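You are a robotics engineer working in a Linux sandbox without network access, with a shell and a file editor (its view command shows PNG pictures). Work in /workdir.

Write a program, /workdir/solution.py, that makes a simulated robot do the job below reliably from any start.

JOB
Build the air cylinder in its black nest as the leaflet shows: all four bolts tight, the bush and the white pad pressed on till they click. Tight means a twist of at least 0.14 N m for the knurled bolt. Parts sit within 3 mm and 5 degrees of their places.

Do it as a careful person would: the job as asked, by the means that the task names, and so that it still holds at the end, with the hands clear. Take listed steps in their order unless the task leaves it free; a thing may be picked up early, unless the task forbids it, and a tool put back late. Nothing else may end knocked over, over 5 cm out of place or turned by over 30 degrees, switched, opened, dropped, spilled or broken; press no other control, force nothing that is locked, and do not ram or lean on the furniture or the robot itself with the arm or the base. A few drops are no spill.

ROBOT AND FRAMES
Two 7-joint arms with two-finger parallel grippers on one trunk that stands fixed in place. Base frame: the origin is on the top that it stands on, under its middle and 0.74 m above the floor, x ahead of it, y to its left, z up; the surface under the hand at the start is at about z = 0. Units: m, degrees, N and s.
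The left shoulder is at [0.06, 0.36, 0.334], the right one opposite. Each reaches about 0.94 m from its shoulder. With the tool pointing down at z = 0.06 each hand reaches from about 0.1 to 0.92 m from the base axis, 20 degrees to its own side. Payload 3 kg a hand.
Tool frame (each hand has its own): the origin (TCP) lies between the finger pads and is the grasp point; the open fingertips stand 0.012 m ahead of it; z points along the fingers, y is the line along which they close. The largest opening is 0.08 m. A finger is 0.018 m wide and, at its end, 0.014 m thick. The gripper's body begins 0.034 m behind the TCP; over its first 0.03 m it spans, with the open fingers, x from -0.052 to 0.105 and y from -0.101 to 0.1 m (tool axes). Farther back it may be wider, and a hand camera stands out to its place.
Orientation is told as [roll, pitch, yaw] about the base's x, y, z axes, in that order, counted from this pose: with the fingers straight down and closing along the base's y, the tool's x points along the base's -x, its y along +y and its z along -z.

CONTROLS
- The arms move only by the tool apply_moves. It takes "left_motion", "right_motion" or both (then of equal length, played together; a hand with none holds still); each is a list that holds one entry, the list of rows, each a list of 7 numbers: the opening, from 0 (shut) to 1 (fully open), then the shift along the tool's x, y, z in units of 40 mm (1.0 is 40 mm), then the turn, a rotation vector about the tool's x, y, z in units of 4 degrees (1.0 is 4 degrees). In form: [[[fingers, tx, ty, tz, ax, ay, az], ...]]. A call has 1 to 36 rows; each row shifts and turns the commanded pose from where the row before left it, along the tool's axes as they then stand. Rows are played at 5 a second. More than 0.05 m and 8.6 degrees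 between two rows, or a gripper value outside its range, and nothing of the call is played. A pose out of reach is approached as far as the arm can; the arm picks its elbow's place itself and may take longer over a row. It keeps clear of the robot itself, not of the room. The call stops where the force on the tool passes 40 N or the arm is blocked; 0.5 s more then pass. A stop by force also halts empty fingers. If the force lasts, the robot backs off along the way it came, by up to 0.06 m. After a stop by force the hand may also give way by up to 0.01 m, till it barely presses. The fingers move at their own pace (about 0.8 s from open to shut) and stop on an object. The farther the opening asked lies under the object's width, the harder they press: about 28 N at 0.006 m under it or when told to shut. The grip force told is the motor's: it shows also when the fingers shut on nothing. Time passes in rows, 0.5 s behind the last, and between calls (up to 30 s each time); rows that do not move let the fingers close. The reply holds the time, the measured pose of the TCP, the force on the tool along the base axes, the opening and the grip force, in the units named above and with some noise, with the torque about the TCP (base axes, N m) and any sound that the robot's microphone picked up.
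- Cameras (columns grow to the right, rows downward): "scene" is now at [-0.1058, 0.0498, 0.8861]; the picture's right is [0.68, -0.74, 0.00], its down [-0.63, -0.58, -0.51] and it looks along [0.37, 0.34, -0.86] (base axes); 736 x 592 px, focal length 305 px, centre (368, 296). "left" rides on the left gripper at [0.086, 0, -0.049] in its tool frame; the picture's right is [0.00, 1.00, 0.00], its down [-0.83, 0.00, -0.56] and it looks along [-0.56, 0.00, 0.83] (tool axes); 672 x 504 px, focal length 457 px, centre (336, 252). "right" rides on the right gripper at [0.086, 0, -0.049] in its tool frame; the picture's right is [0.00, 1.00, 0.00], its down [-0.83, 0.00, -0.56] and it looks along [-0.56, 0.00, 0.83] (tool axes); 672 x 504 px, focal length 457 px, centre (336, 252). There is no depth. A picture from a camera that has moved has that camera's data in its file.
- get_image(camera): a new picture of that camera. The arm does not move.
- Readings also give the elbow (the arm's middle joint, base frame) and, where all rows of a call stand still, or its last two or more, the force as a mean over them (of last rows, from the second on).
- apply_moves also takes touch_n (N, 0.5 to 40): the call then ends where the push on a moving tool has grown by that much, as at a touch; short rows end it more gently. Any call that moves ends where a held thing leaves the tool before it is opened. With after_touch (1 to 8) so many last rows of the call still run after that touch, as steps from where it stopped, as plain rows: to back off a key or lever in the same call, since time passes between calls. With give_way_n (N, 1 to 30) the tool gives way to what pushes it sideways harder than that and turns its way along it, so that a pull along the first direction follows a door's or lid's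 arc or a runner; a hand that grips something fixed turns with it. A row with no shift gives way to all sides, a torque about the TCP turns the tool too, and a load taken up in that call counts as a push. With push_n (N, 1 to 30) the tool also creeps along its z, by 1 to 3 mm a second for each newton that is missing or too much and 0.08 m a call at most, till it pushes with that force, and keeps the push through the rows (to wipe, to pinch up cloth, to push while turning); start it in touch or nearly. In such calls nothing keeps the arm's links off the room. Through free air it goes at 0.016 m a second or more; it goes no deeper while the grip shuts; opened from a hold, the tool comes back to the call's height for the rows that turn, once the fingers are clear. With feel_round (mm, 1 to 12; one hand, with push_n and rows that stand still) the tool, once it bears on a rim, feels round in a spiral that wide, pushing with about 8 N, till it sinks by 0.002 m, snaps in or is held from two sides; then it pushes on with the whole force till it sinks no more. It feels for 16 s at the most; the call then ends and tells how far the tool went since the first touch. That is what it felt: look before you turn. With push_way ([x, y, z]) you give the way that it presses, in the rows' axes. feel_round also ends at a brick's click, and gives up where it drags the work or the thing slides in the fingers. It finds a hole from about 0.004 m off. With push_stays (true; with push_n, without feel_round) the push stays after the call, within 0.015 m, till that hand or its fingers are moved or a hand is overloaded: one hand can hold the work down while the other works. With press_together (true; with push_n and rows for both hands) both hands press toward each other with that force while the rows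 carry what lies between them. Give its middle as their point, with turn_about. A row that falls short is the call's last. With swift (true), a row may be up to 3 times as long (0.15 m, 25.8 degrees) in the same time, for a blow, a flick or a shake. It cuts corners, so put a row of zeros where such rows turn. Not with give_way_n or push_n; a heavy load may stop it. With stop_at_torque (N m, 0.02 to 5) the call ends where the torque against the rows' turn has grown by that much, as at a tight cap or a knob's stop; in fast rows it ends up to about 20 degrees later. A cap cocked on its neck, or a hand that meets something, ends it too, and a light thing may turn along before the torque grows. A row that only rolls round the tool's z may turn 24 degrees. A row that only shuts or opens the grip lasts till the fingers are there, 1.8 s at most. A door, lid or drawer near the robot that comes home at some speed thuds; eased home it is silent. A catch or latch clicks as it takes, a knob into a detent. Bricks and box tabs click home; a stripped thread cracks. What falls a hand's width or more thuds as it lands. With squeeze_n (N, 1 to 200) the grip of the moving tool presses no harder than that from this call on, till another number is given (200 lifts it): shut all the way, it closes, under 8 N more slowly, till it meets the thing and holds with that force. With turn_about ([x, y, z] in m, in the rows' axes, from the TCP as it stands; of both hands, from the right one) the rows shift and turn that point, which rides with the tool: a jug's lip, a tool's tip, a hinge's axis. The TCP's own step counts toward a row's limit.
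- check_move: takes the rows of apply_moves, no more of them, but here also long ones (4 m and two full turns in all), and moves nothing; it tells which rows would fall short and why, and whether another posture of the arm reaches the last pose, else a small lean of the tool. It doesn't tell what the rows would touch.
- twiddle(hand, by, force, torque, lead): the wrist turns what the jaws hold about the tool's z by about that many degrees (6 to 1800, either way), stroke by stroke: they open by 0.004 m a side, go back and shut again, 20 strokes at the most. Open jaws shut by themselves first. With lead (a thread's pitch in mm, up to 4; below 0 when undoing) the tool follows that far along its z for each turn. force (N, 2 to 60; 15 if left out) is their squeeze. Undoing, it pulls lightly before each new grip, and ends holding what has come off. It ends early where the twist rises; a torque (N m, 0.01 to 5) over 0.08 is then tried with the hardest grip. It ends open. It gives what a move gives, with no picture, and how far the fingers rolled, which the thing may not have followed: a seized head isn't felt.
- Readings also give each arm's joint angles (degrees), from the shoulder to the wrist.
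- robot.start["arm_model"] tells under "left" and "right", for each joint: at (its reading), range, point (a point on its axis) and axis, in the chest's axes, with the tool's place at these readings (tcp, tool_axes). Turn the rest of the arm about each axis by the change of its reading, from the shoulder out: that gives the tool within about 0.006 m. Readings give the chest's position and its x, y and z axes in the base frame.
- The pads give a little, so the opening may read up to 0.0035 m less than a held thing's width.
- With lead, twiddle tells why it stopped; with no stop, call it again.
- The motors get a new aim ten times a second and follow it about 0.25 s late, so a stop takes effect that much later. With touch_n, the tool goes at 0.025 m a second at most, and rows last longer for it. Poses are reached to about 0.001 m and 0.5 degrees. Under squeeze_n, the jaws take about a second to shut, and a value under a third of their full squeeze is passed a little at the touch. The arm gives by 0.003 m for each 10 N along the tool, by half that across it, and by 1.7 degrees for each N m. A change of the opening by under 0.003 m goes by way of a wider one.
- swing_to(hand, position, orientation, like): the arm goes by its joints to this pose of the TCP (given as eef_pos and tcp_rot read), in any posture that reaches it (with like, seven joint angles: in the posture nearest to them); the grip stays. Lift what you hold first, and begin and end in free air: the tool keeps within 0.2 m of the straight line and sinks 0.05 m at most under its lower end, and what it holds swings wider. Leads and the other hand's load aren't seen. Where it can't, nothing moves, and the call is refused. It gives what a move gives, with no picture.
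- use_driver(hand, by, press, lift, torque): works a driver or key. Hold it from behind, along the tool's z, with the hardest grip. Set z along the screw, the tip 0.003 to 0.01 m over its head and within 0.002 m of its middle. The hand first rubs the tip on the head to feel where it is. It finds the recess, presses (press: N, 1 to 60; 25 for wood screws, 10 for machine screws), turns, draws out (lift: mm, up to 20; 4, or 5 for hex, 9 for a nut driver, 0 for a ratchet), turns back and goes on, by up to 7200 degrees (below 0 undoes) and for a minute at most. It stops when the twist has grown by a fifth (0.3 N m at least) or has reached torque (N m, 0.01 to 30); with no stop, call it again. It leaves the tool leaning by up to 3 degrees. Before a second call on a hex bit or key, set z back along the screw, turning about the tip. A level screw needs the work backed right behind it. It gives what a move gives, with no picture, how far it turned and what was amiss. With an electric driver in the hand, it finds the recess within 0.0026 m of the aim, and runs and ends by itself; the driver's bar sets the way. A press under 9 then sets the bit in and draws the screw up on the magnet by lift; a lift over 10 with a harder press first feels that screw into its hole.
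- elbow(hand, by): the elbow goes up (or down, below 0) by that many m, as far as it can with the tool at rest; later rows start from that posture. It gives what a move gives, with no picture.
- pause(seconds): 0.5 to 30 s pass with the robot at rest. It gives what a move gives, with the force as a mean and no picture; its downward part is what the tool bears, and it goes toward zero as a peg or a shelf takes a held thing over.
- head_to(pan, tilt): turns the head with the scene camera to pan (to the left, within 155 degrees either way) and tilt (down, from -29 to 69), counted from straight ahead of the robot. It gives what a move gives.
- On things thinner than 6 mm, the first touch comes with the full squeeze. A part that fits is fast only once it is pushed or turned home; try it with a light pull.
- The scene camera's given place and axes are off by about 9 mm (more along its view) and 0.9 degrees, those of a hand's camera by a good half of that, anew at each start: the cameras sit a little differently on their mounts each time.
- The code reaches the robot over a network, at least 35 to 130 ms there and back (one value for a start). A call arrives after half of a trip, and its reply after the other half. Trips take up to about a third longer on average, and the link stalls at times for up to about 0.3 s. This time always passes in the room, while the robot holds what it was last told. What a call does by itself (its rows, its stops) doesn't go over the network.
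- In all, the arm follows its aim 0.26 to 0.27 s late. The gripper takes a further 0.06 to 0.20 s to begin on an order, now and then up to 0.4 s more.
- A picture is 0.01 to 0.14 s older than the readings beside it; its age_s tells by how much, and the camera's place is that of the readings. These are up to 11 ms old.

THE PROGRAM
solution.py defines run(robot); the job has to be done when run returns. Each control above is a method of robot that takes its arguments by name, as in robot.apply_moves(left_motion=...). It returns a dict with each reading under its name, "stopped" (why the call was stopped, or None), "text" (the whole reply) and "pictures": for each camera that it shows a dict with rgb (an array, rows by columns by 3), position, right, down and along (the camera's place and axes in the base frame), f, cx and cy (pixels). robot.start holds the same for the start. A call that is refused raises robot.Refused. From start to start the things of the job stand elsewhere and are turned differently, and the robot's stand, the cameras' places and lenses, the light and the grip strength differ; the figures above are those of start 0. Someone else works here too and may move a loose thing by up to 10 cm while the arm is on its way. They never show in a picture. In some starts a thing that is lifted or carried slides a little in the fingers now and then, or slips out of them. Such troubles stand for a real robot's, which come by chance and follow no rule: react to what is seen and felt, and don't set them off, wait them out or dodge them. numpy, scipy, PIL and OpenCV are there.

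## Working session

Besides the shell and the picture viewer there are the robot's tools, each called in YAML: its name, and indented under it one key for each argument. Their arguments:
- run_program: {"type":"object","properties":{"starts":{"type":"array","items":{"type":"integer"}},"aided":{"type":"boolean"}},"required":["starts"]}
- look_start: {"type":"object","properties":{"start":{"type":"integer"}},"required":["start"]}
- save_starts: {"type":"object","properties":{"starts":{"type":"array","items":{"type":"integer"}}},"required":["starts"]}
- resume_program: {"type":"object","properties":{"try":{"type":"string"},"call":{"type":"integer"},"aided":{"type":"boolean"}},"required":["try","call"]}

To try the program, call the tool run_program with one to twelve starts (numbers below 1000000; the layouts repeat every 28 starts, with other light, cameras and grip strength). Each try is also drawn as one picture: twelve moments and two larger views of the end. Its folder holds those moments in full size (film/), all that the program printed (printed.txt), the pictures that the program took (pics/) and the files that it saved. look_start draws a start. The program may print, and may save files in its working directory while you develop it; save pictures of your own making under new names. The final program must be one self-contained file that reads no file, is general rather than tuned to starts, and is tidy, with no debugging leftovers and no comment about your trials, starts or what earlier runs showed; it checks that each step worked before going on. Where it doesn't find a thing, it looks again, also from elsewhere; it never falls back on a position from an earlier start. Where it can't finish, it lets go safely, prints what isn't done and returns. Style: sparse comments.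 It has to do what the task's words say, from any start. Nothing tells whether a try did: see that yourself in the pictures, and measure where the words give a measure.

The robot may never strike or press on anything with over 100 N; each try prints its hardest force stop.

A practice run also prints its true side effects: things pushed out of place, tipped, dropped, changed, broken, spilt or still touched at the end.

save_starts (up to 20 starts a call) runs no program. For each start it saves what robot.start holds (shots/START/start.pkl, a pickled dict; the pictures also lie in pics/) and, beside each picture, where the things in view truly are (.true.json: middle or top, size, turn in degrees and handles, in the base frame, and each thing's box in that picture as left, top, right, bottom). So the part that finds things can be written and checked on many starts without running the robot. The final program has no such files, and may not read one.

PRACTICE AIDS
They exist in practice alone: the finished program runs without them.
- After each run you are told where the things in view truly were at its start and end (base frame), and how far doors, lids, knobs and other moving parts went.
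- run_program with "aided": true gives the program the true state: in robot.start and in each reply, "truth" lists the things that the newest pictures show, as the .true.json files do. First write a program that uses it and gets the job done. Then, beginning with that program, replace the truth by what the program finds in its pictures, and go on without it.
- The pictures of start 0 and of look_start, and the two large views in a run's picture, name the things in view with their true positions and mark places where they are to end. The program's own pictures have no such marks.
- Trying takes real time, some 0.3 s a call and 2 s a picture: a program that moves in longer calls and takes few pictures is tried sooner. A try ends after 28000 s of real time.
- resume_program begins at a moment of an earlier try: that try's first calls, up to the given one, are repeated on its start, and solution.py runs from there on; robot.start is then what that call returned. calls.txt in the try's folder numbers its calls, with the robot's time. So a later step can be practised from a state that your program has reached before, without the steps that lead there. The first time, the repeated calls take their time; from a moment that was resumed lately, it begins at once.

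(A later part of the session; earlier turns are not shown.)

```bash
cd /workdir && cat src/10_kin.py src/20_room.py; cat src/70_arm.py
```

```text
# ---------------------------------------------------------------- the arms' geometry
# The left arm is the mirror image of the right one.

SIDE = {"left": vec(1, -1, 1), "right": vec(1, 1, 1)}
SENSE = {"left": vec(-1, 1, -1, 1, -1, 1, -1), "right": np.ones(7)}
SHOULDER = vec(0.06, -0.36, 0.334)
UPPER_ARM, FOREARM, WRIST = vec(0.0825, 0, 0.316), vec(-0.0825, 0, 0.384), vec(-0.088, 0, 0.207)
Q_MIN, Q_MAX = vec(-164, -99, -164, 6, -164, -33, -209), vec(164, 99, 164, 174, 164, 179, 119)
CAMERA_AT, CAMERA_AXES = vec(0.086, 0, -0.049), ry(-34.09) @ rz(90.0)
TIP = 0.012
FULL_OPENING = 0.08

# Balls that cover the links: link, centre and radius in mm.
LINK_BALLS = np.array([
    [0, 0, 0, -300, 80], [0, -70, 0, -300, 85], [0, 0, 0, -235, 68],
    [1, 0, 0, -180, 60], [1, 0, -5, -130, 60], [1, 0, -45, -70, 58], [1, 0, -30, 0, 60], [1, 0, -75, 0, 58],
    [2, 0, 75, 0, 58], [2, 0, 30, 0, 60], [2, 0, 45, 70, 58], [2, 0, 5, 130, 60], [2, 0, 0, 190, 60],
    [3, -70, 10, -75, 57], [3, -35, 45, -35, 53], [3, 0, 20, 0, 56], [3, 0, 60, 0, 55],
    [4, 0, -20, 0, 56], [4, 0, -60, 0, 55], [4, -35, -45, 35, 53], [4, -70, -10, 75, 57], [4, -82, 0, 120, 60],
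    [5, 0, 0, -220, 58], [5, 0, 40, -180, 48], [5, 0, 75, -140, 32], [5, 0, 88, -100, 32], [5, 0, 92, -60, 36],
    [5, 0, 82, 0, 51], [5, 0, 40, 0, 52],
    [6, 0, 0, 0, 52], [6, -45, 0, 0, 48], [6, -88, 0, -38, 48], [6, -88, 0, 15, 48], [6, -88, 0, 70, 48],
], float)
BALL_LINK, BALL_AT, BALL_R = LINK_BALLS[:, 0].astype(int), LINK_BALLS[:, 1:4] * MM, LINK_BALLS[:, 4] * MM

# Balls that cover the gripper's body and its camera, in the tool frame.
PALM = MM * np.array(
    [[0, y, -66, 32] for y in np.linspace(-72, 72, 7)] + [[0, y, -92, 32] for y in np.linspace(-70, 70, 5)]
    + [[0, -60, -125, 30], [-27, 0, -60, 26], [60, 0, -105, 18], [85, 0, -88, 18], [92, 0, -62, 27]])


def link_frames(hand, q):
    """Origins and axes of links 0 to 6 and of the tool, for one posture or many."""
    t = np.moveaxis(np.asarray(q, float) * SENSE[hand], -1, 0)
    axes = [rz(0 * t[0])]
    for turn, angle in zip((rz, ry, rz, ry, rz, ry, rz), t):
        axes.append(axes[-1] @ turn(angle))
    shoulder = axes[0] @ (SHOULDER * SIDE[hand])
    elbow = shoulder + axes[3] @ UPPER_ARM
    wrist = elbow + axes[4] @ FOREARM
    origins = [shoulder] * 3 + [elbow] * 2 + [wrist] * 2 + [wrist + axes[6] @ WRIST]
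    return np.stack(origins, -2), np.stack(axes, -3)


def tool_pose(hand, q):
    origins, axes = link_frames(hand, q)
    return origins[..., 7, :], axes[..., 7, :, :]


def arm_balls(hand, q):
    """Centres of the link balls followed by the palm balls."""
    origins, axes = link_frames(hand, q)
    link = np.r_[BALL_LINK, [7] * len(PALM)]
    local = np.vstack([BALL_AT, PALM[:, :3]]) * SIDE[hand]
    return origins[..., link, :] + np.einsum("...kij,kj->...ki", axes[..., link, :, :], local)


ARM_R = np.r_[BALL_R, PALM[:, 3]]


@cache
def hand_balls(hand, opening):
    """A finer cover of the gripper in the tool frame: palm, its lower face, camera and fingers."""
    face = [[x, y, -39, 5] for x in np.linspace(-20, 20, 5) for y in np.linspace(-97, 97, 19)]
    face += [[x, y, z, 5] for x, z in ((-34, -39), (-47, -39), (-47, -58)) for y in (-15, 0, 15)]
    camera = [[x, y, -42 - 0.67 * (102 - x), 5] for x in (70, 81, 92, 102) for y in (-17, -6, 6, 17)]
    fingers = [[x, side * (opening / MM / 2 + y), z, 3]
               for side in (1, -1) for x in (-6.5, 0, 6.5)
               for z, thick in ((9, 14), (2, 16), (-6, 19), (-14, 23), (-22, 26), (-30, 27))
               for y in (3, thick - 3)]
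    return np.vstack([PALM * vec(SIDE[hand], 1), MM * np.array(face + camera + fingers)])


def postures(hand, p, R, step=2.0):
    """All postures that put the tool at a pose, sampled over the last joint."""
    last = np.arange(Q_MIN[6], Q_MAX[6], step)
    t7, branch = np.tile(last * SENSE[hand][6], 2), np.repeat([1, -1], len(last))
    R6 = R @ rz(-t7)
    reach = p - R6 @ WRIST - SHOULDER * SIDE[hand]
    a, b = norm(UPPER_ARM), norm(FOREARM)
    with np.errstate(invalid="ignore"):
        t4 = np.degrees(np.arccos((norm(reach) ** 2 - a * a - b * b) / (2 * a * b))
                        + np.arctan2(UPPER_ARM[0], UPPER_ARM[2]) - np.arctan2(FOREARM[0], FOREARM[2]))
        v4, v6 = ry(-t4) @ UPPER_ARM + FOREARM, np.einsum("nji,nj->ni", R6, reach)
        t6 = np.degrees(branch * np.arccos(v4[:, 2] / np.hypot(v6[:, 0], v6[:, 2]))
                        - np.arctan2(v6[:, 0], v6[:, 2]))
        t6 = wrap(t6 - 90) + 90
        v5 = np.einsum("nij,nj->ni", ry(t6), v6)
        t5 = wrap(np.degrees(np.arctan2(v4[:, 1], v4[:, 0]) - np.arctan2(v5[:, 1], v5[:, 0])))
    R3 = R6 @ ry(-t6) @ rz(-t5) @ ry(-t4)
    found = []
    for s in (1, -1):
        t1, t3 = np.arctan2(s * R3[:, 1, 2], s * R3[:, 0, 2]), np.arctan2(s * R3[:, 2, 1], -s * R3[:, 2, 0])
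        t2 = s * np.arccos(np.clip(R3[:, 2, 2], -1, 1))
        found.append(np.stack([*np.degrees([t1, t2, t3]), t4, t5, t6, t7], 1) * SENSE[hand])
    q = np.concatenate(found)
    return q[joint_room(q) >= 0]


def joint_room(q):
    return np.minimum(q - Q_MIN, Q_MAX - q).min(-1)


def jacobian(hand, q):
    origins, axes = link_frames(hand, q)
    spin = np.stack([axes[..., k + 1, :, 2 - k % 2] for k in range(7)], -2) * SENSE[hand][:, None]
    shift = np.cross(spin, origins[..., 7:, :] - origins[..., 1:, :])
    return np.swapaxes(np.concatenate([shift, spin], -1), -1, -2)


def own_gap(balls):
    """Least gap between the parts of one arm that can meet."""
    link = np.r_[BALL_LINK, [7] * len(PALM)]
    i, j = np.nonzero((link[:, None] <= 2) & (link >= 5) | (link[:, None] == 5) & (link == 7))
    return (norm(balls[..., i, :] - balls[..., j, :]) - ARM_R[i] - ARM_R[j]).min(-1)


# ---------------------------------------------------------------- obstacles and paths

ARM_GAP = 0.012
OWN_GAP = 0.02
WALL_TRIM = 0.05
LEAFLET_WIDTH, LEAFLET_DEPTH, LEAFLET_HEIGHT, LEAFLET_LEAN = 0.42, 0.19, 0.27, 0.575
MAST = np.array([[-0.03 - 0.09 * z, 0.02 * z, z, 0.09 if z > 0.7 else 0.06] for z in np.linspace(0, 0.95, 16)])
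FIELD_FROM, FIELD_TO, VOXEL = vec(-0.1, -0.8, 0), vec(0.8, 1.0, 0.5), 0.01
PARKED = vec(0, -50, 0, 100, 0, 110, 0)


def block(xy, top, half=(0, 0), radius=0.0, yaw=0.0):
    """An upright obstacle whose outline is a rectangle grown by a radius."""
    return vec(xy[:2], yaw, half, radius, top)


ARM_FEET = [block(SHOULDER * SIDE[hand] - vec(0.04, 0, 0), 0.1, (0.045, 0.01), 0.085) for hand in HANDS]
# The robot does not let its hands into these.
FOOT_ZONES = [block(vec(0.066, -0.354, 0) * SIDE[hand], 0.155, radius=0.0955) for hand in HANDS]


def block_gaps(blocks, points):
    """Distances from points to each block, along a new last axis."""
    x, y, yaw, hx, hy, radius, top = np.reshape(blocks, (-1, 7)).T
    dx, dy = points[..., 0, None] - x, points[..., 1, None] - y
    c, s = np.cos(np.radians(yaw)), np.sin(np.radians(yaw))
    u, v = np.abs(dx * c + dy * s) - hx, np.abs(dy * c - dx * s) - hy
    aside = np.hypot(np.maximum(u, 0), np.maximum(v, 0)) + np.minimum(np.maximum(u, v), 0) - radius
    above = points[..., 2, None] - top
    return np.hypot(np.maximum(aside, 0), np.maximum(above, 0)) + np.minimum(np.maximum(aside, above), 0)


@dataclass
class Room:
    """What an arm has to keep clear of. Clutter is a field of distances to all that has no model.
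    Shunned postures are those that it has failed to reach or to work from."""
    left_wall: float
    front_wall: float
    leaflets: tuple = ()
    blocks: tuple = ()
    balls: tuple = tuple(MAST)
    clutter: np.ndarray = None
    shunned: tuple = ()

    def gap(self, centres, radii):
        x, y, z = np.moveaxis(centres, -1, 0)
        trim = WALL_TRIM * np.clip(-x / 0.05, 0, 1)
        gap = np.minimum(self.left_wall - trim - y, self.front_wall - x)
        for leaflet in self.leaflets:
            u, v, _ = np.moveaxis(leaflet.local(centres), -1, 0)
            face = (z * LEAFLET_LEAN - u - 4 * MM) / np.hypot(LEAFLET_LEAN, 1)
            gap = np.minimum(gap, np.maximum(np.maximum(face, np.abs(v) - LEAFLET_WIDTH / 2), z - LEAFLET_HEIGHT))
        flat = centres.reshape(-1, 3)
        low, high = flat.min(0) - 0.15, flat.max(0) + 0.15
        balls = np.reshape(self.balls, (-1, 4))
        balls = balls[((balls[:, :3] + balls[:, 3:] > low) & (balls[:, :3] - balls[:, 3:] < high)).all(1)]
        if len(balls):
            square = (centres ** 2).sum(-1)[..., None] - 2 * centres @ balls[:, :3].T + (balls[:, :3] ** 2).sum(1)
            gap = np.minimum(gap, (np.sqrt(np.abs(square)) - balls[:, 3]).min(-1))
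        if len(self.blocks):
            near = z - radii < np.reshape(self.blocks, (-1, 7))[:, 6].max() + 0.05
            gap[near] = np.minimum(gap[near], block_gaps(self.blocks, centres[near]).min(-1))
        if self.clutter is not None:
            cells = np.moveaxis((centres - FIELD_FROM) / VOXEL, -1, 0)
            gap = np.minimum(gap, ndimage.map_coordinates(self.clutter, cells, order=1, mode="nearest"))
        return (gap - radii).min(-1)

    def including(self, blocks):
        return replace(self, blocks=(*self.blocks, *blocks))

    def spare(self, hand, q):
        """Room that the arm's links have beyond the least allowed; negative where they lack it."""
        balls = arm_balls(hand, q)
        moving = np.nonzero(BALL_LINK >= 2)[0]
        centres, radii = balls[..., moving, :], BALL_R[moving]
        outside = np.minimum(self.gap(centres, radii), (centres[..., 2] - radii).min(-1))
        return np.minimum(outside - ARM_GAP, own_gap(balls) - OWN_GAP)

    def dislike(self, q):
        return 8 * (np.abs(q[:, None] - np.reshape(self.shunned, (-1, 7))).max(-1) < 20).sum(-1)


def placed(balls, p, R):
    """Centres of tool-frame balls for one tool pose or many."""
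    return p[..., None, :] + balls[:, :3] @ np.swapaxes(R, -1, -2)


def between(a, b, step):
    return np.linspace(a, b, int(np.abs(b - a).max() / step) + 2)


def find_path(hand, start, goal, spare, tries):
    """Postures from start to goal whose straight connections are clear: by one short detour, else by RRT-Connect."""
    ends = np.array([start, goal])
    lack = np.minimum(spare(ends), 0) - 0.001

    def clear_part(a, b):
        q = between(a, b, 2.0)
        excused = (lack * np.clip(1.5 - np.abs(q[:, None] - ends).max(-1) / 16, 0, 1)).min(1)
        bad = np.nonzero(spare(q) < excused)[0]
        return q if not len(bad) else q[:bad[0]]

    def joined(a, b):
        q = clear_part(a, b)
        return len(q) > 0 and np.allclose(q[-1], b)

    def grow(tree, target):
        branch = min(tree, key=lambda nodes: norm(nodes[-1] - target))
        q = clear_part(branch[-1], target)
        if len(q) < 2:
            return None
        tree.append(branch + [q[-1] if np.allclose(q[-1], target) else q[len(q) * 3 // 4]])
        return tree[-1]

    if joined(start, goal):
        return [goal]
    random = np.random.default_rng()
    detours = np.linspace(start, goal, 600) + random.normal(0, random.uniform(3, 30, (600, 1)), (600, 7))
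    detours = detours[(joint_room(detours) > 3) & (spare(detours) > 0)]
    lengths = norm(detours - start) + norm(detours - goal) + 200 * tool_pose(hand, detours)[0][:, 2]
    for detour in detours[np.argsort(lengths)[:80]]:
        if joined(start, detour) and joined(detour, goal):
            return [detour, goal]
    trees = [[[start]], [[goal]]]
    for k in range(tries):
        around = start + (goal - start) * random.uniform()
        target = np.clip(around + random.normal(0, 10 + 3 * np.sqrt(k), 7), Q_MIN + 3, Q_MAX - 3)
        first = grow(trees[k % 2], target)
        second = first and grow(trees[1 - k % 2], first[-1])
        if second and np.allclose(first[-1], second[-1]):
            nodes = (first + second[-2::-1])[::-1 if k % 2 else 1]
            path, at = [], 0
            while at < len(nodes) - 1:
                at = next(j for j in range(len(nodes) - 1, at, -1) if j == at + 1 or joined(nodes[at], nodes[j]))
                path.append(nodes[at])
            return path
    return None


# ---------------------------------------------------------------- driving an arm

def levelled(hand, axis, q):
    """Postures near the given ones in which an axis of the tool frame stands upright."""
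    for _ in range(3):
        at, axes = tool_pose(hand, q)
        q = followed(hand, q, [at], [turned(np.degrees(np.cross(axes @ axis, UP))) @ axes])[0]
    return q


def paced(hand, leg, gently):
    """Every so many of a fine row of postures, up to the last."""
    travel = norm(np.diff(link_frames(hand, leg)[0], axis=0))
    turn = np.abs(np.diff(leg, axis=0)).max(1) / (25 if gently else 45)
    way = np.cumsum(np.max([travel[:, 3] / 0.07, travel[:, 7] / 0.06 * gently, turn], 0))
    return leg[1:][np.searchsorted(way, np.linspace(0, way[-1], int(way[-1]) + 2)[1:])]


class Arm:
    """One arm with its gripper and camera. The readings are shared with the other arm."""

    def __init__(self, robot, hand, readings):
        self.robot, self.hand, self.readings = robot, hand, readings
        self.opening, self.held, self.held_width, self.clicked = FULL_OPENING, None, 0.0, False
        self.aim, self.aim_axes, self.clear_height = self.at, self.axes, 0.0
        self.lens, self.bias = np.zeros(6), []
        self.goal, self.shunned = self.q, []

    @property
    def q(self):
        return vec(self.readings[self.hand + "_joint angles"])

    @property
    def at(self):
        return vec(self.readings[self.hand + "_eef_pos"])

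    @property
    def axes(self):
        return Rotation.from_euler("xyz", self.readings[self.hand + "_tcp_rot"], degrees=True).as_matrix() @ DOWN

    @property
    def width(self):
        return self.readings[self.hand + "_width"]

    @property
    def touched(self):
        return bool(self.readings["stopped"])

    @property
    def load(self):
        return self.held.carried(self.at, self.axes)

    def balls(self):
        return np.c_[arm_balls(self.hand, self.q), ARM_R]

    def call(self, control, **arguments):
        reply = getattr(self.robot, control)(**arguments)
        self.readings.update(reply)
        heard = str(reply.get("heard"))
        clicks = heard.count("snap") + heard.count("click")
        self.clicked |= clicks > 0
        self.readings["catches"] += clicks - heard.count("pop")
        if reply.get("stopped") or "push_n" in arguments:
            self.aim = self.at
            if not {"touch_n", "push_n"} & arguments.keys() or norm(turn_of(self.axes.T @ self.aim_axes)) > 1.5:
                self.aim_axes = self.axes
        if self.held and self.width < self.held_width - 3.5 * MM:
            self.aim, self.aim_axes = self.at, self.axes
            raise Dropped(f"the {self.held.kind} has left the fingers")
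        return reply

    def play(self, rows, **options):
        """Rows of an opening, a shift and a turn. Tells whether they ran to their end."""
        rows = np.array(rows) / vec(FULL_OPENING, [0.04] * 3, [4] * 3)
        return not self.call("apply_moves", **{self.hand + "_motion": [rows.tolist()]}, **options)["stopped"]

    def go(self, at, axes=None, speed=0.1, **options):
        """Straight to a pose; tells whether the way was free."""
        axes = self.aim_axes if axes is None else axes
        shift, turn = (at - self.aim) @ self.aim_axes, turn_of(self.aim_axes.T @ axes)
        count = min(int(max(norm(shift) / speed * 5, norm(turn) / 6)) + 1, 36)
        self.aim, self.aim_axes = at, axes
        free = self.play([vec(self.opening, shift @ turned(turn * k / count) / count, turn / count)
                          for k in range(count)], **options)
        if norm(self.at - self.aim) > (4 * MM if "touch_n" in options else 0.012):
            self.aim, self.aim_axes, free = self.at, self.axes, False
        return free

    def fall_short(self):
        self.aim, self.aim_axes = self.at, self.axes
        self.shunned.append(self.goal)
        raise Trouble(f"the {self.hand} arm cannot get where it should")

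    def rise(self, **options):
        """Back up to where the last swing ended."""
        return self.aim[2] >= self.clear_height or self.go(vec(self.aim[:2], self.clear_height), **options)

    def push(self, force, seconds=1.0, **options):
        way = (-UP @ self.aim_axes).tolist()
        self.play([vec(self.opening, np.zeros(6))] * int(5 * seconds), push_n=force, push_way=way, **options)

    def grip(self, opening):
        if min(opening, FULL_OPENING) != self.opening:
            self.opening = min(opening, FULL_OPENING)
            self.play([vec(self.opening, np.zeros(6))] * 2)

    def stroke(self, about, sweep, pace, torque, count=1):
        """Turns what stands between the fingers clockwise about an upright line, from one side of the present
        pose to the other. Tells how far, and whether the twist reached that torque."""
        at, axes, wide = self.aim, self.aim_axes, self.opening
        play = partial(self.play, turn_about=((about - at) * (1, 1, 0) @ axes).tolist(), swift=pace > 8)

        def rows(opening, angle=0):
            steps = int(np.ceil(abs(angle) / (pace if angle > 0 else max(pace, 8)))) or 1
            return [vec(opening, -axes[2] * angle / steps * 0.005 * MM, -axes[2] * angle / steps)] * steps

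        def regrip(angle):
            return rows(wide) + rows(wide, -angle) + rows(wide) + rows(0)

        play(regrip(sweep)[1:])
        if play(rows(0, 2 * sweep) + (regrip(2 * sweep) + rows(0, 2 * sweep)) * (count - 1), stop_at_torque=torque):
            play(rows(wide) + rows(wide, -sweep))
            return 2 * sweep * count, False
        angle = sweep - turn_of(self.axes @ axes.T)[2]
        self.play(rows(wide) * 2)
        self.go(at, axes)
        return angle, True

    def swing(self, goal, room):
        """By a clear path of short joint moves to a posture. It plans anew where the arm strays from the path."""
        self.goal, self.clear_height = goal, 0.0
        for last in (False, False, True):
            if all(self.stride(q) < 0.02 or last for q in self.route(goal, room)):
                break
        self.clear_height = self.aim[2]

    def route(self, goal, room):
        """Postures on the way to a goal. A part is carried in small steps, and level if that can be done."""
        fingers = [[0, side * (self.width / 2 + 9 * MM), z, 14 * MM] for side in (1, -1) for z in (0, -0.02)]
        balls = np.vstack([PALM * vec(SIDE[self.hand], 1), fingers] + ([self.held.balls()[::2]] if self.held else []))

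        def spare(q):
            q = mended(q)
            centres = placed(balls, *tool_pose(self.hand, q))
            gap = np.minimum(room.gap(centres, balls[:, 3]), (centres[..., 2] - balls[:, 3]).min(-1))
            return np.minimum(room.spare(self.hand, q), (gap - margin) * 0.015 / margin) - (joint_room(q) < -2)

        ways = [(np.array, 0.035, 0), (np.array, 0.022, 200), (np.array, 0.012, 900)]
        if self.held and not self.load.is_fallen and not self.held.carried(*tool_pose(self.hand, goal)).is_fallen:
            ways = [(partial(levelled, self.hand, self.held.axis), margin, 0) for margin in (0.035, 0.02)] + ways
        for mended, margin, tries in ways:
            if path := find_path(self.hand, self.q, goal, spare, tries):
                legs = [mended(between(start, node, 0.5)) for start, node in zip([self.q, *path], path)]
                if max(np.abs(np.diff(leg, axis=0)).max() for leg in legs) < 2:
                    return [q for leg in legs for q in paced(self.hand, leg, bool(self.held))][:-1] + [goal]
        return self.fall_short()

    def stride(self, q, halvings=2):
        """To a posture nearby; tells how far the links end from it.

        What the robot refuses is done in halves, and at last in a straight line."""
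        at, axes = tool_pose(self.hand, q)
        angles = Rotation.from_matrix(axes @ DOWN).as_euler("xyz", degrees=True)
        try:
            if not self.call("swing_to", hand=self.hand, position=at.tolist(), orientation=angles.tolist(),
                             like=q.tolist())["stopped"]:
                self.aim, self.aim_axes = at, axes
        except self.robot.Refused:
            for half in ((self.q + q) / 2, q) if halvings else ():
                self.stride(half, halvings - 1)
            if not halvings:
                self.go(at, axes)
        if norm(self.at - at) > 0.012:
            self.fall_short()
        return norm(arm_balls(self.hand, self.q) - arm_balls(self.hand, q))[np.nonzero(BALL_LINK > 2)].max()

    def picture(self, others):
        self.call("pause", seconds=0.5)
        picture = self.call("get_image", camera=self.hand)["pictures"][self.hand]
        self.bias.append(picture["position"] - self.at - self.axes @ CAMERA_AT)
        picture = dict(picture, position=picture["position"] - np.median(self.bias, 0))
        return View(picture, self.lens, self.width, np.vstack([others, self.balls()[:len(BALL_R)]]))
```

```bash
cd /workdir && cat src/60_plan.py
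```

```text
# ---------------------------------------------------------------- choosing grips and postures

# How far below its top, in mm, the fingertips take each part, and how wide it is there.
HOLDS = {"rear head": (12, 58), "cushion ring": (5, 26), "barrel": (22, 38), "piston": (24, 10),
         "magnet ring": (7.5, 28), "spring": (16, 21.5), "front head": (12, 58), "bush": (8, 24),
         "bolt": (14, 17.6), "wiper ring": (7.5, 20), "pad": (11, 22)}
# How far from its foot a fallen part may be taken, where that is not its middle, and how wide it is there.
FALLEN_HOLDS = {"barrel": ((35, 38), (52, 38)), "piston": ((67, 10), (87, 10), (30, 10), (7, 31)),
                "spring": ((28, 21.5),), "bush": ((17, 24), (2, 16)), "bolt": ((115, 17.6), (78, 6), (30, 6))}
PORT_HEIGHT, PORT_ROOM = 0.012, 0.007
FINGER_PLAY, STROKE_PLAY = 0.012, 0.005
FINGER_END = vec(0.009, 0.014, TIP)
HOVER = 0.07
RELAY_COST, COST_LIMIT = 2.0, 30.0


@dataclass(eq=False)
class Grip:
    """A part as it sits in the tool frame, its width there, and how much wider the fingers open."""
    held: Thing
    width: float
    cost: float = 0.0
    play: float = FINGER_PLAY

    @property
    def opening(self):
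        return min(self.width + self.play, FULL_OPENING)

    def tool_for(self, thing, spin):
        axes = rz(spin) @ thing.axes @ self.held.axes.T
        return thing.middle - axes @ self.held.middle, axes

    @cached_property
    def sideways(self):
        """The same with the part off to one side, for a finger to push it to the middle."""
        room = (FULL_OPENING - self.opening) / 2
        return [Grip(self.held.shifted(vec(0, aside, 0)), self.width, self.cost + 2.5, self.play + 2 * abs(aside))
                for aside in (room / 2, -room / 2, room, -room) if abs(aside) > 4 * MM]


def grip_at(part, tip, axes, cost, width=None):
    return Grip(part.in_tool(tip - TIP * axes[:, 2], axes), width or HOLDS[part.kind][1] * MM, cost)


@cache
def standing_grips(kind, depth, handicap=0.0):
    height, inset, found = SHAPES[kind].height, min(depth / 2, TIP), []
    turns = range(0, 360, 90) if kind == "rear head" else [0]
    offsets = [0] if kind == "bolt" else vec(0, 1, -1) * (0.012 if "head" in kind else 3.5 * MM)
    for turn, pitch, offset in itertools.product(turns, range(-60, 61, 6), offsets):
        axes, over_port = tool_axes(turn, pitch), turn % 180 > 0
        corner = inset * np.cos(np.radians(pitch)) + 7.5 * MM * abs(np.sin(np.radians(pitch)))
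        contact = max(min(height - depth + corner, height - 2.5 * MM), corner + 1.5 * MM)
        tip = PORT_HEIGHT * UP - PORT_ROOM * axes[:, 2] if over_port else contact * UP + inset * axes[:, 2]
        cost = handicap + 0.5 * over_port + 0.2 * bool(pitch) + abs(pitch) / 40 + bool(offset)
        found.append(grip_at(standing(kind, (0, 0)), tip + offset * rz(turn)[:, 0], axes, cost))
    return sorted(found, key=lambda grip: grip.cost)


def low_grip(part, contact, axes, cost, width):
    """With the fingertips as far past a point as the table allows."""
    inset = (contact[2] - part.floor - 1.5 * MM - FINGER_END[0] * abs(axes[2, 0])) / -axes[2, 2]
    return grip_at(part, contact + min(inset, 5 * MM) * axes[:, 2], axes, cost, width)


@cache
def fallen_grips(kind, tilt):
    """Across the part, or at a higher cost, from end to end."""
    part, found = resting(kind, (0, 0), 0, tilt), []
    over_port = 0.018 * UP * part.shape.is_square * abs(part.axis[0])
    holds = ([(0, part.at + along * MM * part.axis, width * MM) for along, width in FALLEN_HOLDS.get(kind, ())]
             or [(0, part.middle + over_port, None)])
    if kind == "piston":
        holds.append((90, part.at + 7 * MM * part.axis + 0.013 * UP, 0.0135))
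    elif kind not in ("spring", "bolt") and abs(tilt - 90) < 25:
        holds.append((90, part.middle + over_port, np.ptp(part.shape.rims[:, :3] @ part.axes[0])))
    for (turn, contact, width), flip, pitch in itertools.product(holds, (0, 180), range(-54, 55, 6)):
        found.append(low_grip(part, contact, tool_axes(turn + flip, pitch), (abs(pitch) + turn) / 80, width))
    return sorted(found, key=lambda grip: grip.cost)


def grips(part):
    """The ways to hold a part, the plainest first."""
    if part.is_fallen:
        return fallen_grips(part.kind, round(part.tilt))
    depth, is_long = HOLDS[part.kind][0] * MM, part.kind in ("barrel", "piston", "spring")
    return standing_grips(part.kind, depth) + (standing_grips(part.kind, 0.011, 2.0) if is_long else [])


def rough_holds(part):
    """Holds that do for drawing a part along: a pinch at any angle, or a corner of the shut fingers on its top."""
    points = part.balls()[:, :3]
    top = points[points[:, 2] > points[:, 2].max() - MM].mean(0)
    core = top - min(part.shape.radius, (top[2] - part.floor) / 2) * UP
    for yaw, pitch in itertools.product(range(0, 360, 15), range(-42, 43, 14)):
        axes = tool_axes(yaw, pitch)
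        along, across, _ = ((points - top) @ rz(yaw)).T
        low, high = np.percentile(across[np.abs(along) < 0.011], (0, 100))
        if high - low < FULL_OPENING - FINGER_PLAY:
            yield low_grip(part, core + axes[:, 1] * (low + high) / 2, axes, 20 * (high - low), high - low)
        for roll in (8, -8, 16, -16, 22, -22) if top[2] - part.floor < 0.04 else ():
            rolled = axes @ turned(vec(roll, 0, 0))
            yield Grip(part.in_tool(top + rolled @ (FINGER_END * np.sign(rolled[2])), rolled), 0, 4 + abs(roll) / 20, 0)


@dataclass(eq=False)
class Site:
    """Where a part is taken or put: the heights that the hand may come down from, the better first,
    the work that the fingers may come close to, and how far the part is to be turned either way or drawn along."""
    thing: Thing
    rises: tuple
    work: tuple = ()
    spins: tuple = ()
    sweep: float = 0.0
    slide: tuple = (0.0, 0.0, 0.0)


@dataclass
class Stance:
    """A tool pose at a site, reached straight down from a posture that lies higher by the rise."""
    hand: str
    grip: Grip
    site: Site
    at: np.ndarray
    axes: np.ndarray
    rise: float
    posture: np.ndarray
    cost: float

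    def gap(self, thing):
        """How near the arm comes to a thing."""
        balls = hand_balls(self.hand, self.grip.opening)
        links = arm_balls(self.hand, lowered(self.hand, self.posture[None], self.rise)[-1, 0])
        centres, radii = np.vstack([placed(balls, self.at, self.axes), links]), np.r_[balls[:, 3], ARM_R]
        return (block_gaps(thing.blocks(), np.linspace(centres, centres + self.site.slide, 9)).min(-1) - radii).min()


def followed(hand, q, ats, axes):
    """The postures that an arm goes through as its tool follows some poses."""
    passed = []
    for at, goal in zip(ats, axes):
        for _ in range(2):
            J, (p, R) = jacobian(hand, q), tool_pose(hand, q)
            error = np.c_[at - p, np.cross(R, goal, axis=-2).sum(-1) / 2]
            q = q + np.degrees(J.swapaxes(1, 2) @ np.linalg.solve(J @ J.swapaxes(1, 2) + 1e-5 * np.eye(6),
                                                                  error[..., None]))[..., 0]
        passed.append(q)
    return np.array(passed)


def lowered(hand, q, drop):
    at, axes = tool_pose(hand, q[0])
    return followed(hand, q, between(at, at - drop * UP, 0.025), itertools.repeat(axes))


def strain(q):
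    """A cost that grows near the joints' limits and away from the plain elbow-up posture."""
    room = np.minimum(q - np.maximum(Q_MIN, (-180, -180, -180, 34, -180, -180, -360)), Q_MAX - q)
    room = (room * (1, 1, 1, 1.6, 1, 1, 0.7)).min(-1)
    cost = 3 * np.clip(1 - room / 20, 0, 1) ** 2 + np.abs(q[..., 2]) / 90 + np.abs(q[..., 4]) / 150
    return np.where(room > 4, cost + 1.5 * (q[..., 5] < 5) + np.maximum(q[..., 3] - 160, 0) / 5, np.inf)


def crowding(gap, enough):
    return np.where(gap >= 0, 2 * np.clip(1 - gap / enough, 0, 1) ** 2, np.inf)


def cramp(hand, room, grip, site, ats, axes):
    """The cost of the hand's nearness to other things, for each row of poses."""
    balls = hand_balls(hand, grip.opening)
    centres = placed(balls, ats, axes)
    close = np.min([centres[..., 2], *np.moveaxis(block_gaps(site.work, centres), -1, 0)], (0, 2)) - balls[:, 3]
    gap = np.minimum(room.gap(centres, balls[:, 3]).min(1), close[:, balls[:, 2] < -0.035].min(1))
    blocked = close.min(1) < 0
    if grip.play > FINGER_PLAY:
        pushed = site.thing.middle * (1, 1, 0) - grip.held.middle[1] * axes[:, 0, :, 1]
        blocked |= block_gaps([*room.blocks, *site.work], pushed).min(-1) < HOLDS[site.thing.kind][1] * MM / 2
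    cost = crowding(gap - 3 * MM, 0.015) + (crowding(close.min(1) - MM, 5 * MM) if site.sweep else 0)
    return np.where(blocked, np.inf, cost)


def best_stance(hand, room, grip, site, limit=COST_LIMIT):
    """The cheapest stance with that grip; None if none is under the limit."""
    spins = site.spins or np.arange(0, 360, site.thing.symmetry or 7.5)
    middle = int(np.ceil(site.sweep / 13 + norm(site.slide) / 0.02))
    shares = np.linspace(-1, 1, 2 * middle + 1)
    ats, axes = grip.tool_for(site.thing, np.add.outer(spins, shares * site.sweep))
    if limit <= grip.cost or axes[0, 0, 2, 2] > -0.15:
        return None
    ats, best = ats + np.outer(np.maximum(shares, 0), site.slide), None
    cramps = cramp(hand, room, grip, site, ats, axes)
    for (extra, rise), k in itertools.product(enumerate(site.rises), np.argsort(cramps)):
        cost, pose = grip.cost + cramps[k] + 1.5 * extra, (ats[k, middle], axes[k, middle])
        q = postures(hand, pose[0] + rise * UP, pose[1], 3.0) if cost < limit else np.zeros((0, 7))
        q = q[cost + strain(q) + 0.2 < limit]
        if not len(q):
            continue
        passed = lowered(hand, q, rise)
        costs = cost + room.dislike(q) + np.abs(np.diff(passed, axis=0)).max((0, 2)) / 20
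        swept = [followed(hand, passed[-1], ats[k, middle::way], axes[k, middle::way])[-1] for way in (1, -1) if middle]
        passed = np.array([passed[0], passed[len(passed) // 2], passed[-1], *swept])
        costs += strain(passed).max(0) * (2 if site.sweep else 1)
        passed, costs = passed[:, costs < limit], costs[costs < limit]
        if len(costs):
            costs += crowding(room.including(site.work).spare(hand, passed).min(0), 0.025)
            if costs.min() < limit:
                limit = costs.min()
                best = Stance(hand, grip, site, *pose, rise, passed[0, costs.argmin()], limit)
    return best


@dataclass
class Move:
    """One carry of a part, or without a put, a draw along the table. Its cost includes what has to follow.
    A bolt may be taken only to rake another part."""
    take: Stance
    put: Stance = None
    cost: float = 0.0
    raked: Thing = None


class Planner:
    """Plans the moves of one part, in the rooms that the two arms have."""

    def __init__(self, rooms, work):
        self.rooms, self.work, self.known = rooms, work, {}

    def site(self, thing, any_yaw=False):
        near = block_gaps(self.work, thing.middle * (1, 1, 0)) < 0
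        clear = max([0, *np.array(self.work)[near, 6] - thing.floor]) + 0.015
        low = HOVER if thing.kind == "bolt" else HOLDS[thing.kind][0] * MM + 0.018
        rises = sorted({max(HOVER, clear), max(low, clear)}, reverse=True)
        return Site(thing, rises, self.work, range(0, 360, 15) if any_yaw else ())

    def stance(self, hand, grip, site, limit):
        case = hand, grip, site.thing, *site.slide
        stance, tried = self.known.get(case, (None, 0))
        if not stance and limit > tried:
            stance = best_stance(hand, self.rooms[hand], grip, site, limit)
            self.known[case] = stance, limit
        return stance if stance and stance.cost < limit else None

    def cheapest(self, choices, limit=COST_LIMIT):
        best = None
        for hand, grip, site in choices:
            best = self.stance(hand, grip, site, best.cost if best else limit) or best
        return best

    def lift(self, hand, grip, site, limit):
        approaches = [grip, *grip.sideways] if site.thing.is_low or site.thing.is_fallen else [grip]
        return self.cheapest(((hand, approach, site) for approach in approaches), limit)

    def lifts(self, part, limit):
        """The ways to take a part, as (grip, stance)."""
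        site = self.site(part)
        for grip, hand in itertools.product(grips(part), HANDS):
            if take := self.lift(hand, grip, site, limit):
                limit = limit if part.is_fallen else min(limit, take.cost + 3)
                yield grip, take

    def is_handy(self, part, limit):
        site = self.site(part)
        return any(self.stance(hand, grip, site, limit) for grip in grips(part) if grip.cost < 1 for hand in HANDS)

    def direct(self, part, goal, limit=COST_LIMIT):
        best, site = None, self.site(part)
        for grip, hand in itertools.product(grips(part), HANDS):
            put = self.stance(hand, grip, goal, limit - grip.cost)
            if take := put and self.lift(hand, grip, site, limit - put.cost):
                limit = take.cost + put.cost
                best = Move(take, put, limit)
        return best

    def relay(self, part, spots, goal=None, limit=COST_LIMIT):
        """To the one of the free spots from which the goal is reached best."""
        lifts, best = sorted(self.lifts(part, limit - RELAY_COST), key=lambda lift: lift[1].cost), None
        if goal:
            spots = [spot.moved(vec(0, 0, 0, yaw * UP)) for spot in spots for yaw in range(0, spot.symmetry or 1, 30)]
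        for spot in spots if lifts else ():
            cost, site = RELAY_COST + abs(wrap(spot.tilt, 90)) / 8, self.site(spot, any_yaw=not goal)
            if goal:
                onward = self.direct(spot, goal, limit - cost - lifts[0][1].cost)
                cost += onward.cost if onward else np.inf
            for grip, take in lifts:
                if put := self.stance(take.hand, grip, site, limit - cost - take.cost):
                    limit = cost + take.cost + put.cost
                    best = Move(take, put, limit)
        return best

    def slides(self, part):
        """Short ways along the table to where a part can be taken."""
        floor = self.rooms["left"].including(self.work)
        slides = [length * rz(angle)[0] for length in (0.1, 0.06, 0.03) for angle in range(0, 360, 20)]
        gaps = floor.gap(np.linspace(0, slides, 9, axis=1)[:, :, None] + part.balls()[:, :3] * (1, 1, 0), 0)
        rolling = norm(np.cross(unit(np.array(slides)), part.axis))
        for k in np.argsort(0.2 * norm(slides) + 0.1 * rolling - np.minimum(gaps[:, -1], 0.055)):
            if gaps[k].min() >= min(gaps[k, 0], 5 * MM) and self.is_handy(part.shifted(slides[k]), 6):
                yield slides[k]

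    def holds(self, part):
        site = replace(self.site(part), spins=[0])
        found = [best_stance(hand, self.rooms[hand], hold, site, 12) for hold in rough_holds(part) for hand in HANDS]
        return sorted(filter(None, found), key=lambda stance: stance.cost)[:60]

    def draw(self, holds, slide):
        best = self.cheapest(((hold.hand, hold.grip, replace(hold.site, slide=slide)) for hold in holds), 12)
        return best and Move(best)

    def rake(self, part, slide, bolt, around):
        best, heading = None, np.degrees(np.arctan2(slide[1], slide[0]))
        for roll, lean, aside in itertools.product((0, 40, -40, 80, -80), (40.0, 52.0), (0, 20, -20, 40, -40)):
            pose = behind(part, unit(slide), rz(heading + aside) @ ry(lean) @ rz(roll))
            swept = np.linspace(0, slide, 9)[:, None] + pose.balls()[:, :3]
            if block_gaps(around, swept).min() > 3 * MM and block_gaps(FOOT_ZONES, swept).min() > 0:
                best = self.direct(bolt, replace(self.site(pose), slide=slide), best.cost - 1 if best else 12) or best
        return best and replace(best, raked=part)


def behind(part, way, axes):
    """A leaning bolt with its tip just over the table, ready to push a low part that way."""
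    tips = vec(part.middle[:2], 4.5 * MM) - np.arange(0, 0.09, MM / 2)[:, None] * way
    gaps = block_gaps(part.blocks(), tips[:, None] + np.arange(0, 0.07, MM)[:, None] * axes[:, 2]).min((1, 2))
    return Thing("bolt", tips[np.argmax(gaps > 5.5 * MM)], axes)


def turning_stance(rooms, site, heading, depth, sweeps):
    """The stance for the longest strokes on a bolt that lies in that heading from the rod."""
    best, limit = None, COST_LIMIT
    for sweep, grip, hand in itertools.product(sweeps, standing_grips("bolt", depth), HANDS):
        spins = [heading + side + aside for side in (0, 180) for aside in range(sweep - 50, 51 - sweep, 10)]
        grip = replace(grip, cost=4 * grip.cost + 100 / sweep, play=STROKE_PLAY)
        if stance := best_stance(hand, rooms[hand], grip, replace(site, spins=spins, sweep=sweep), limit):
            best, limit = stance, stance.cost
    return best


def righting_tilts(part):
    """The tilts at which a fallen part may be set down, for it to tip the rest of a quarter turn back."""
    steady = 0.6 * np.degrees(np.arctan2(part.shape.radius, part.shape.height / 2))
    if part.tilt > 135:
        return [90, 99, 108] + [114, 119] * (not part.shape.is_square)
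    if part.kind == "bolt" or part.kind == "bush" and part.tilt > 45:
        return []
    return [tilt for tilt in (0, 8, 16, 26, 34) if tilt <= steady * part.is_fallen]


def free_spots(room, part, ys, tilts):
    """Some places on the table, well apart, with room for a part and the hand."""
    points = grid((0.16, 0.47), ys, 0.01).reshape(-1, 1, 3)
    gap = room.gap(points + 5 * MM * UP, part.size if max(tilts, default=0) > 45 else part.shape.radius)
    merit = np.minimum(gap, 0.04) + 0.5 * np.minimum(room.gap(points + 0.1 * UP, 0), 0.13)
    merit[gap < 0.015] = 0
    spots = []
    while len(spots) < 10 and merit.max() > 0:
        spots.append(points[merit.argmax(), 0])
        merit[norm(points[:, 0] - spots[-1]) < 0.07] = 0
    return [resting(part.kind, spot, 0, tilt) for tilt in tilts for spot in spots]
```

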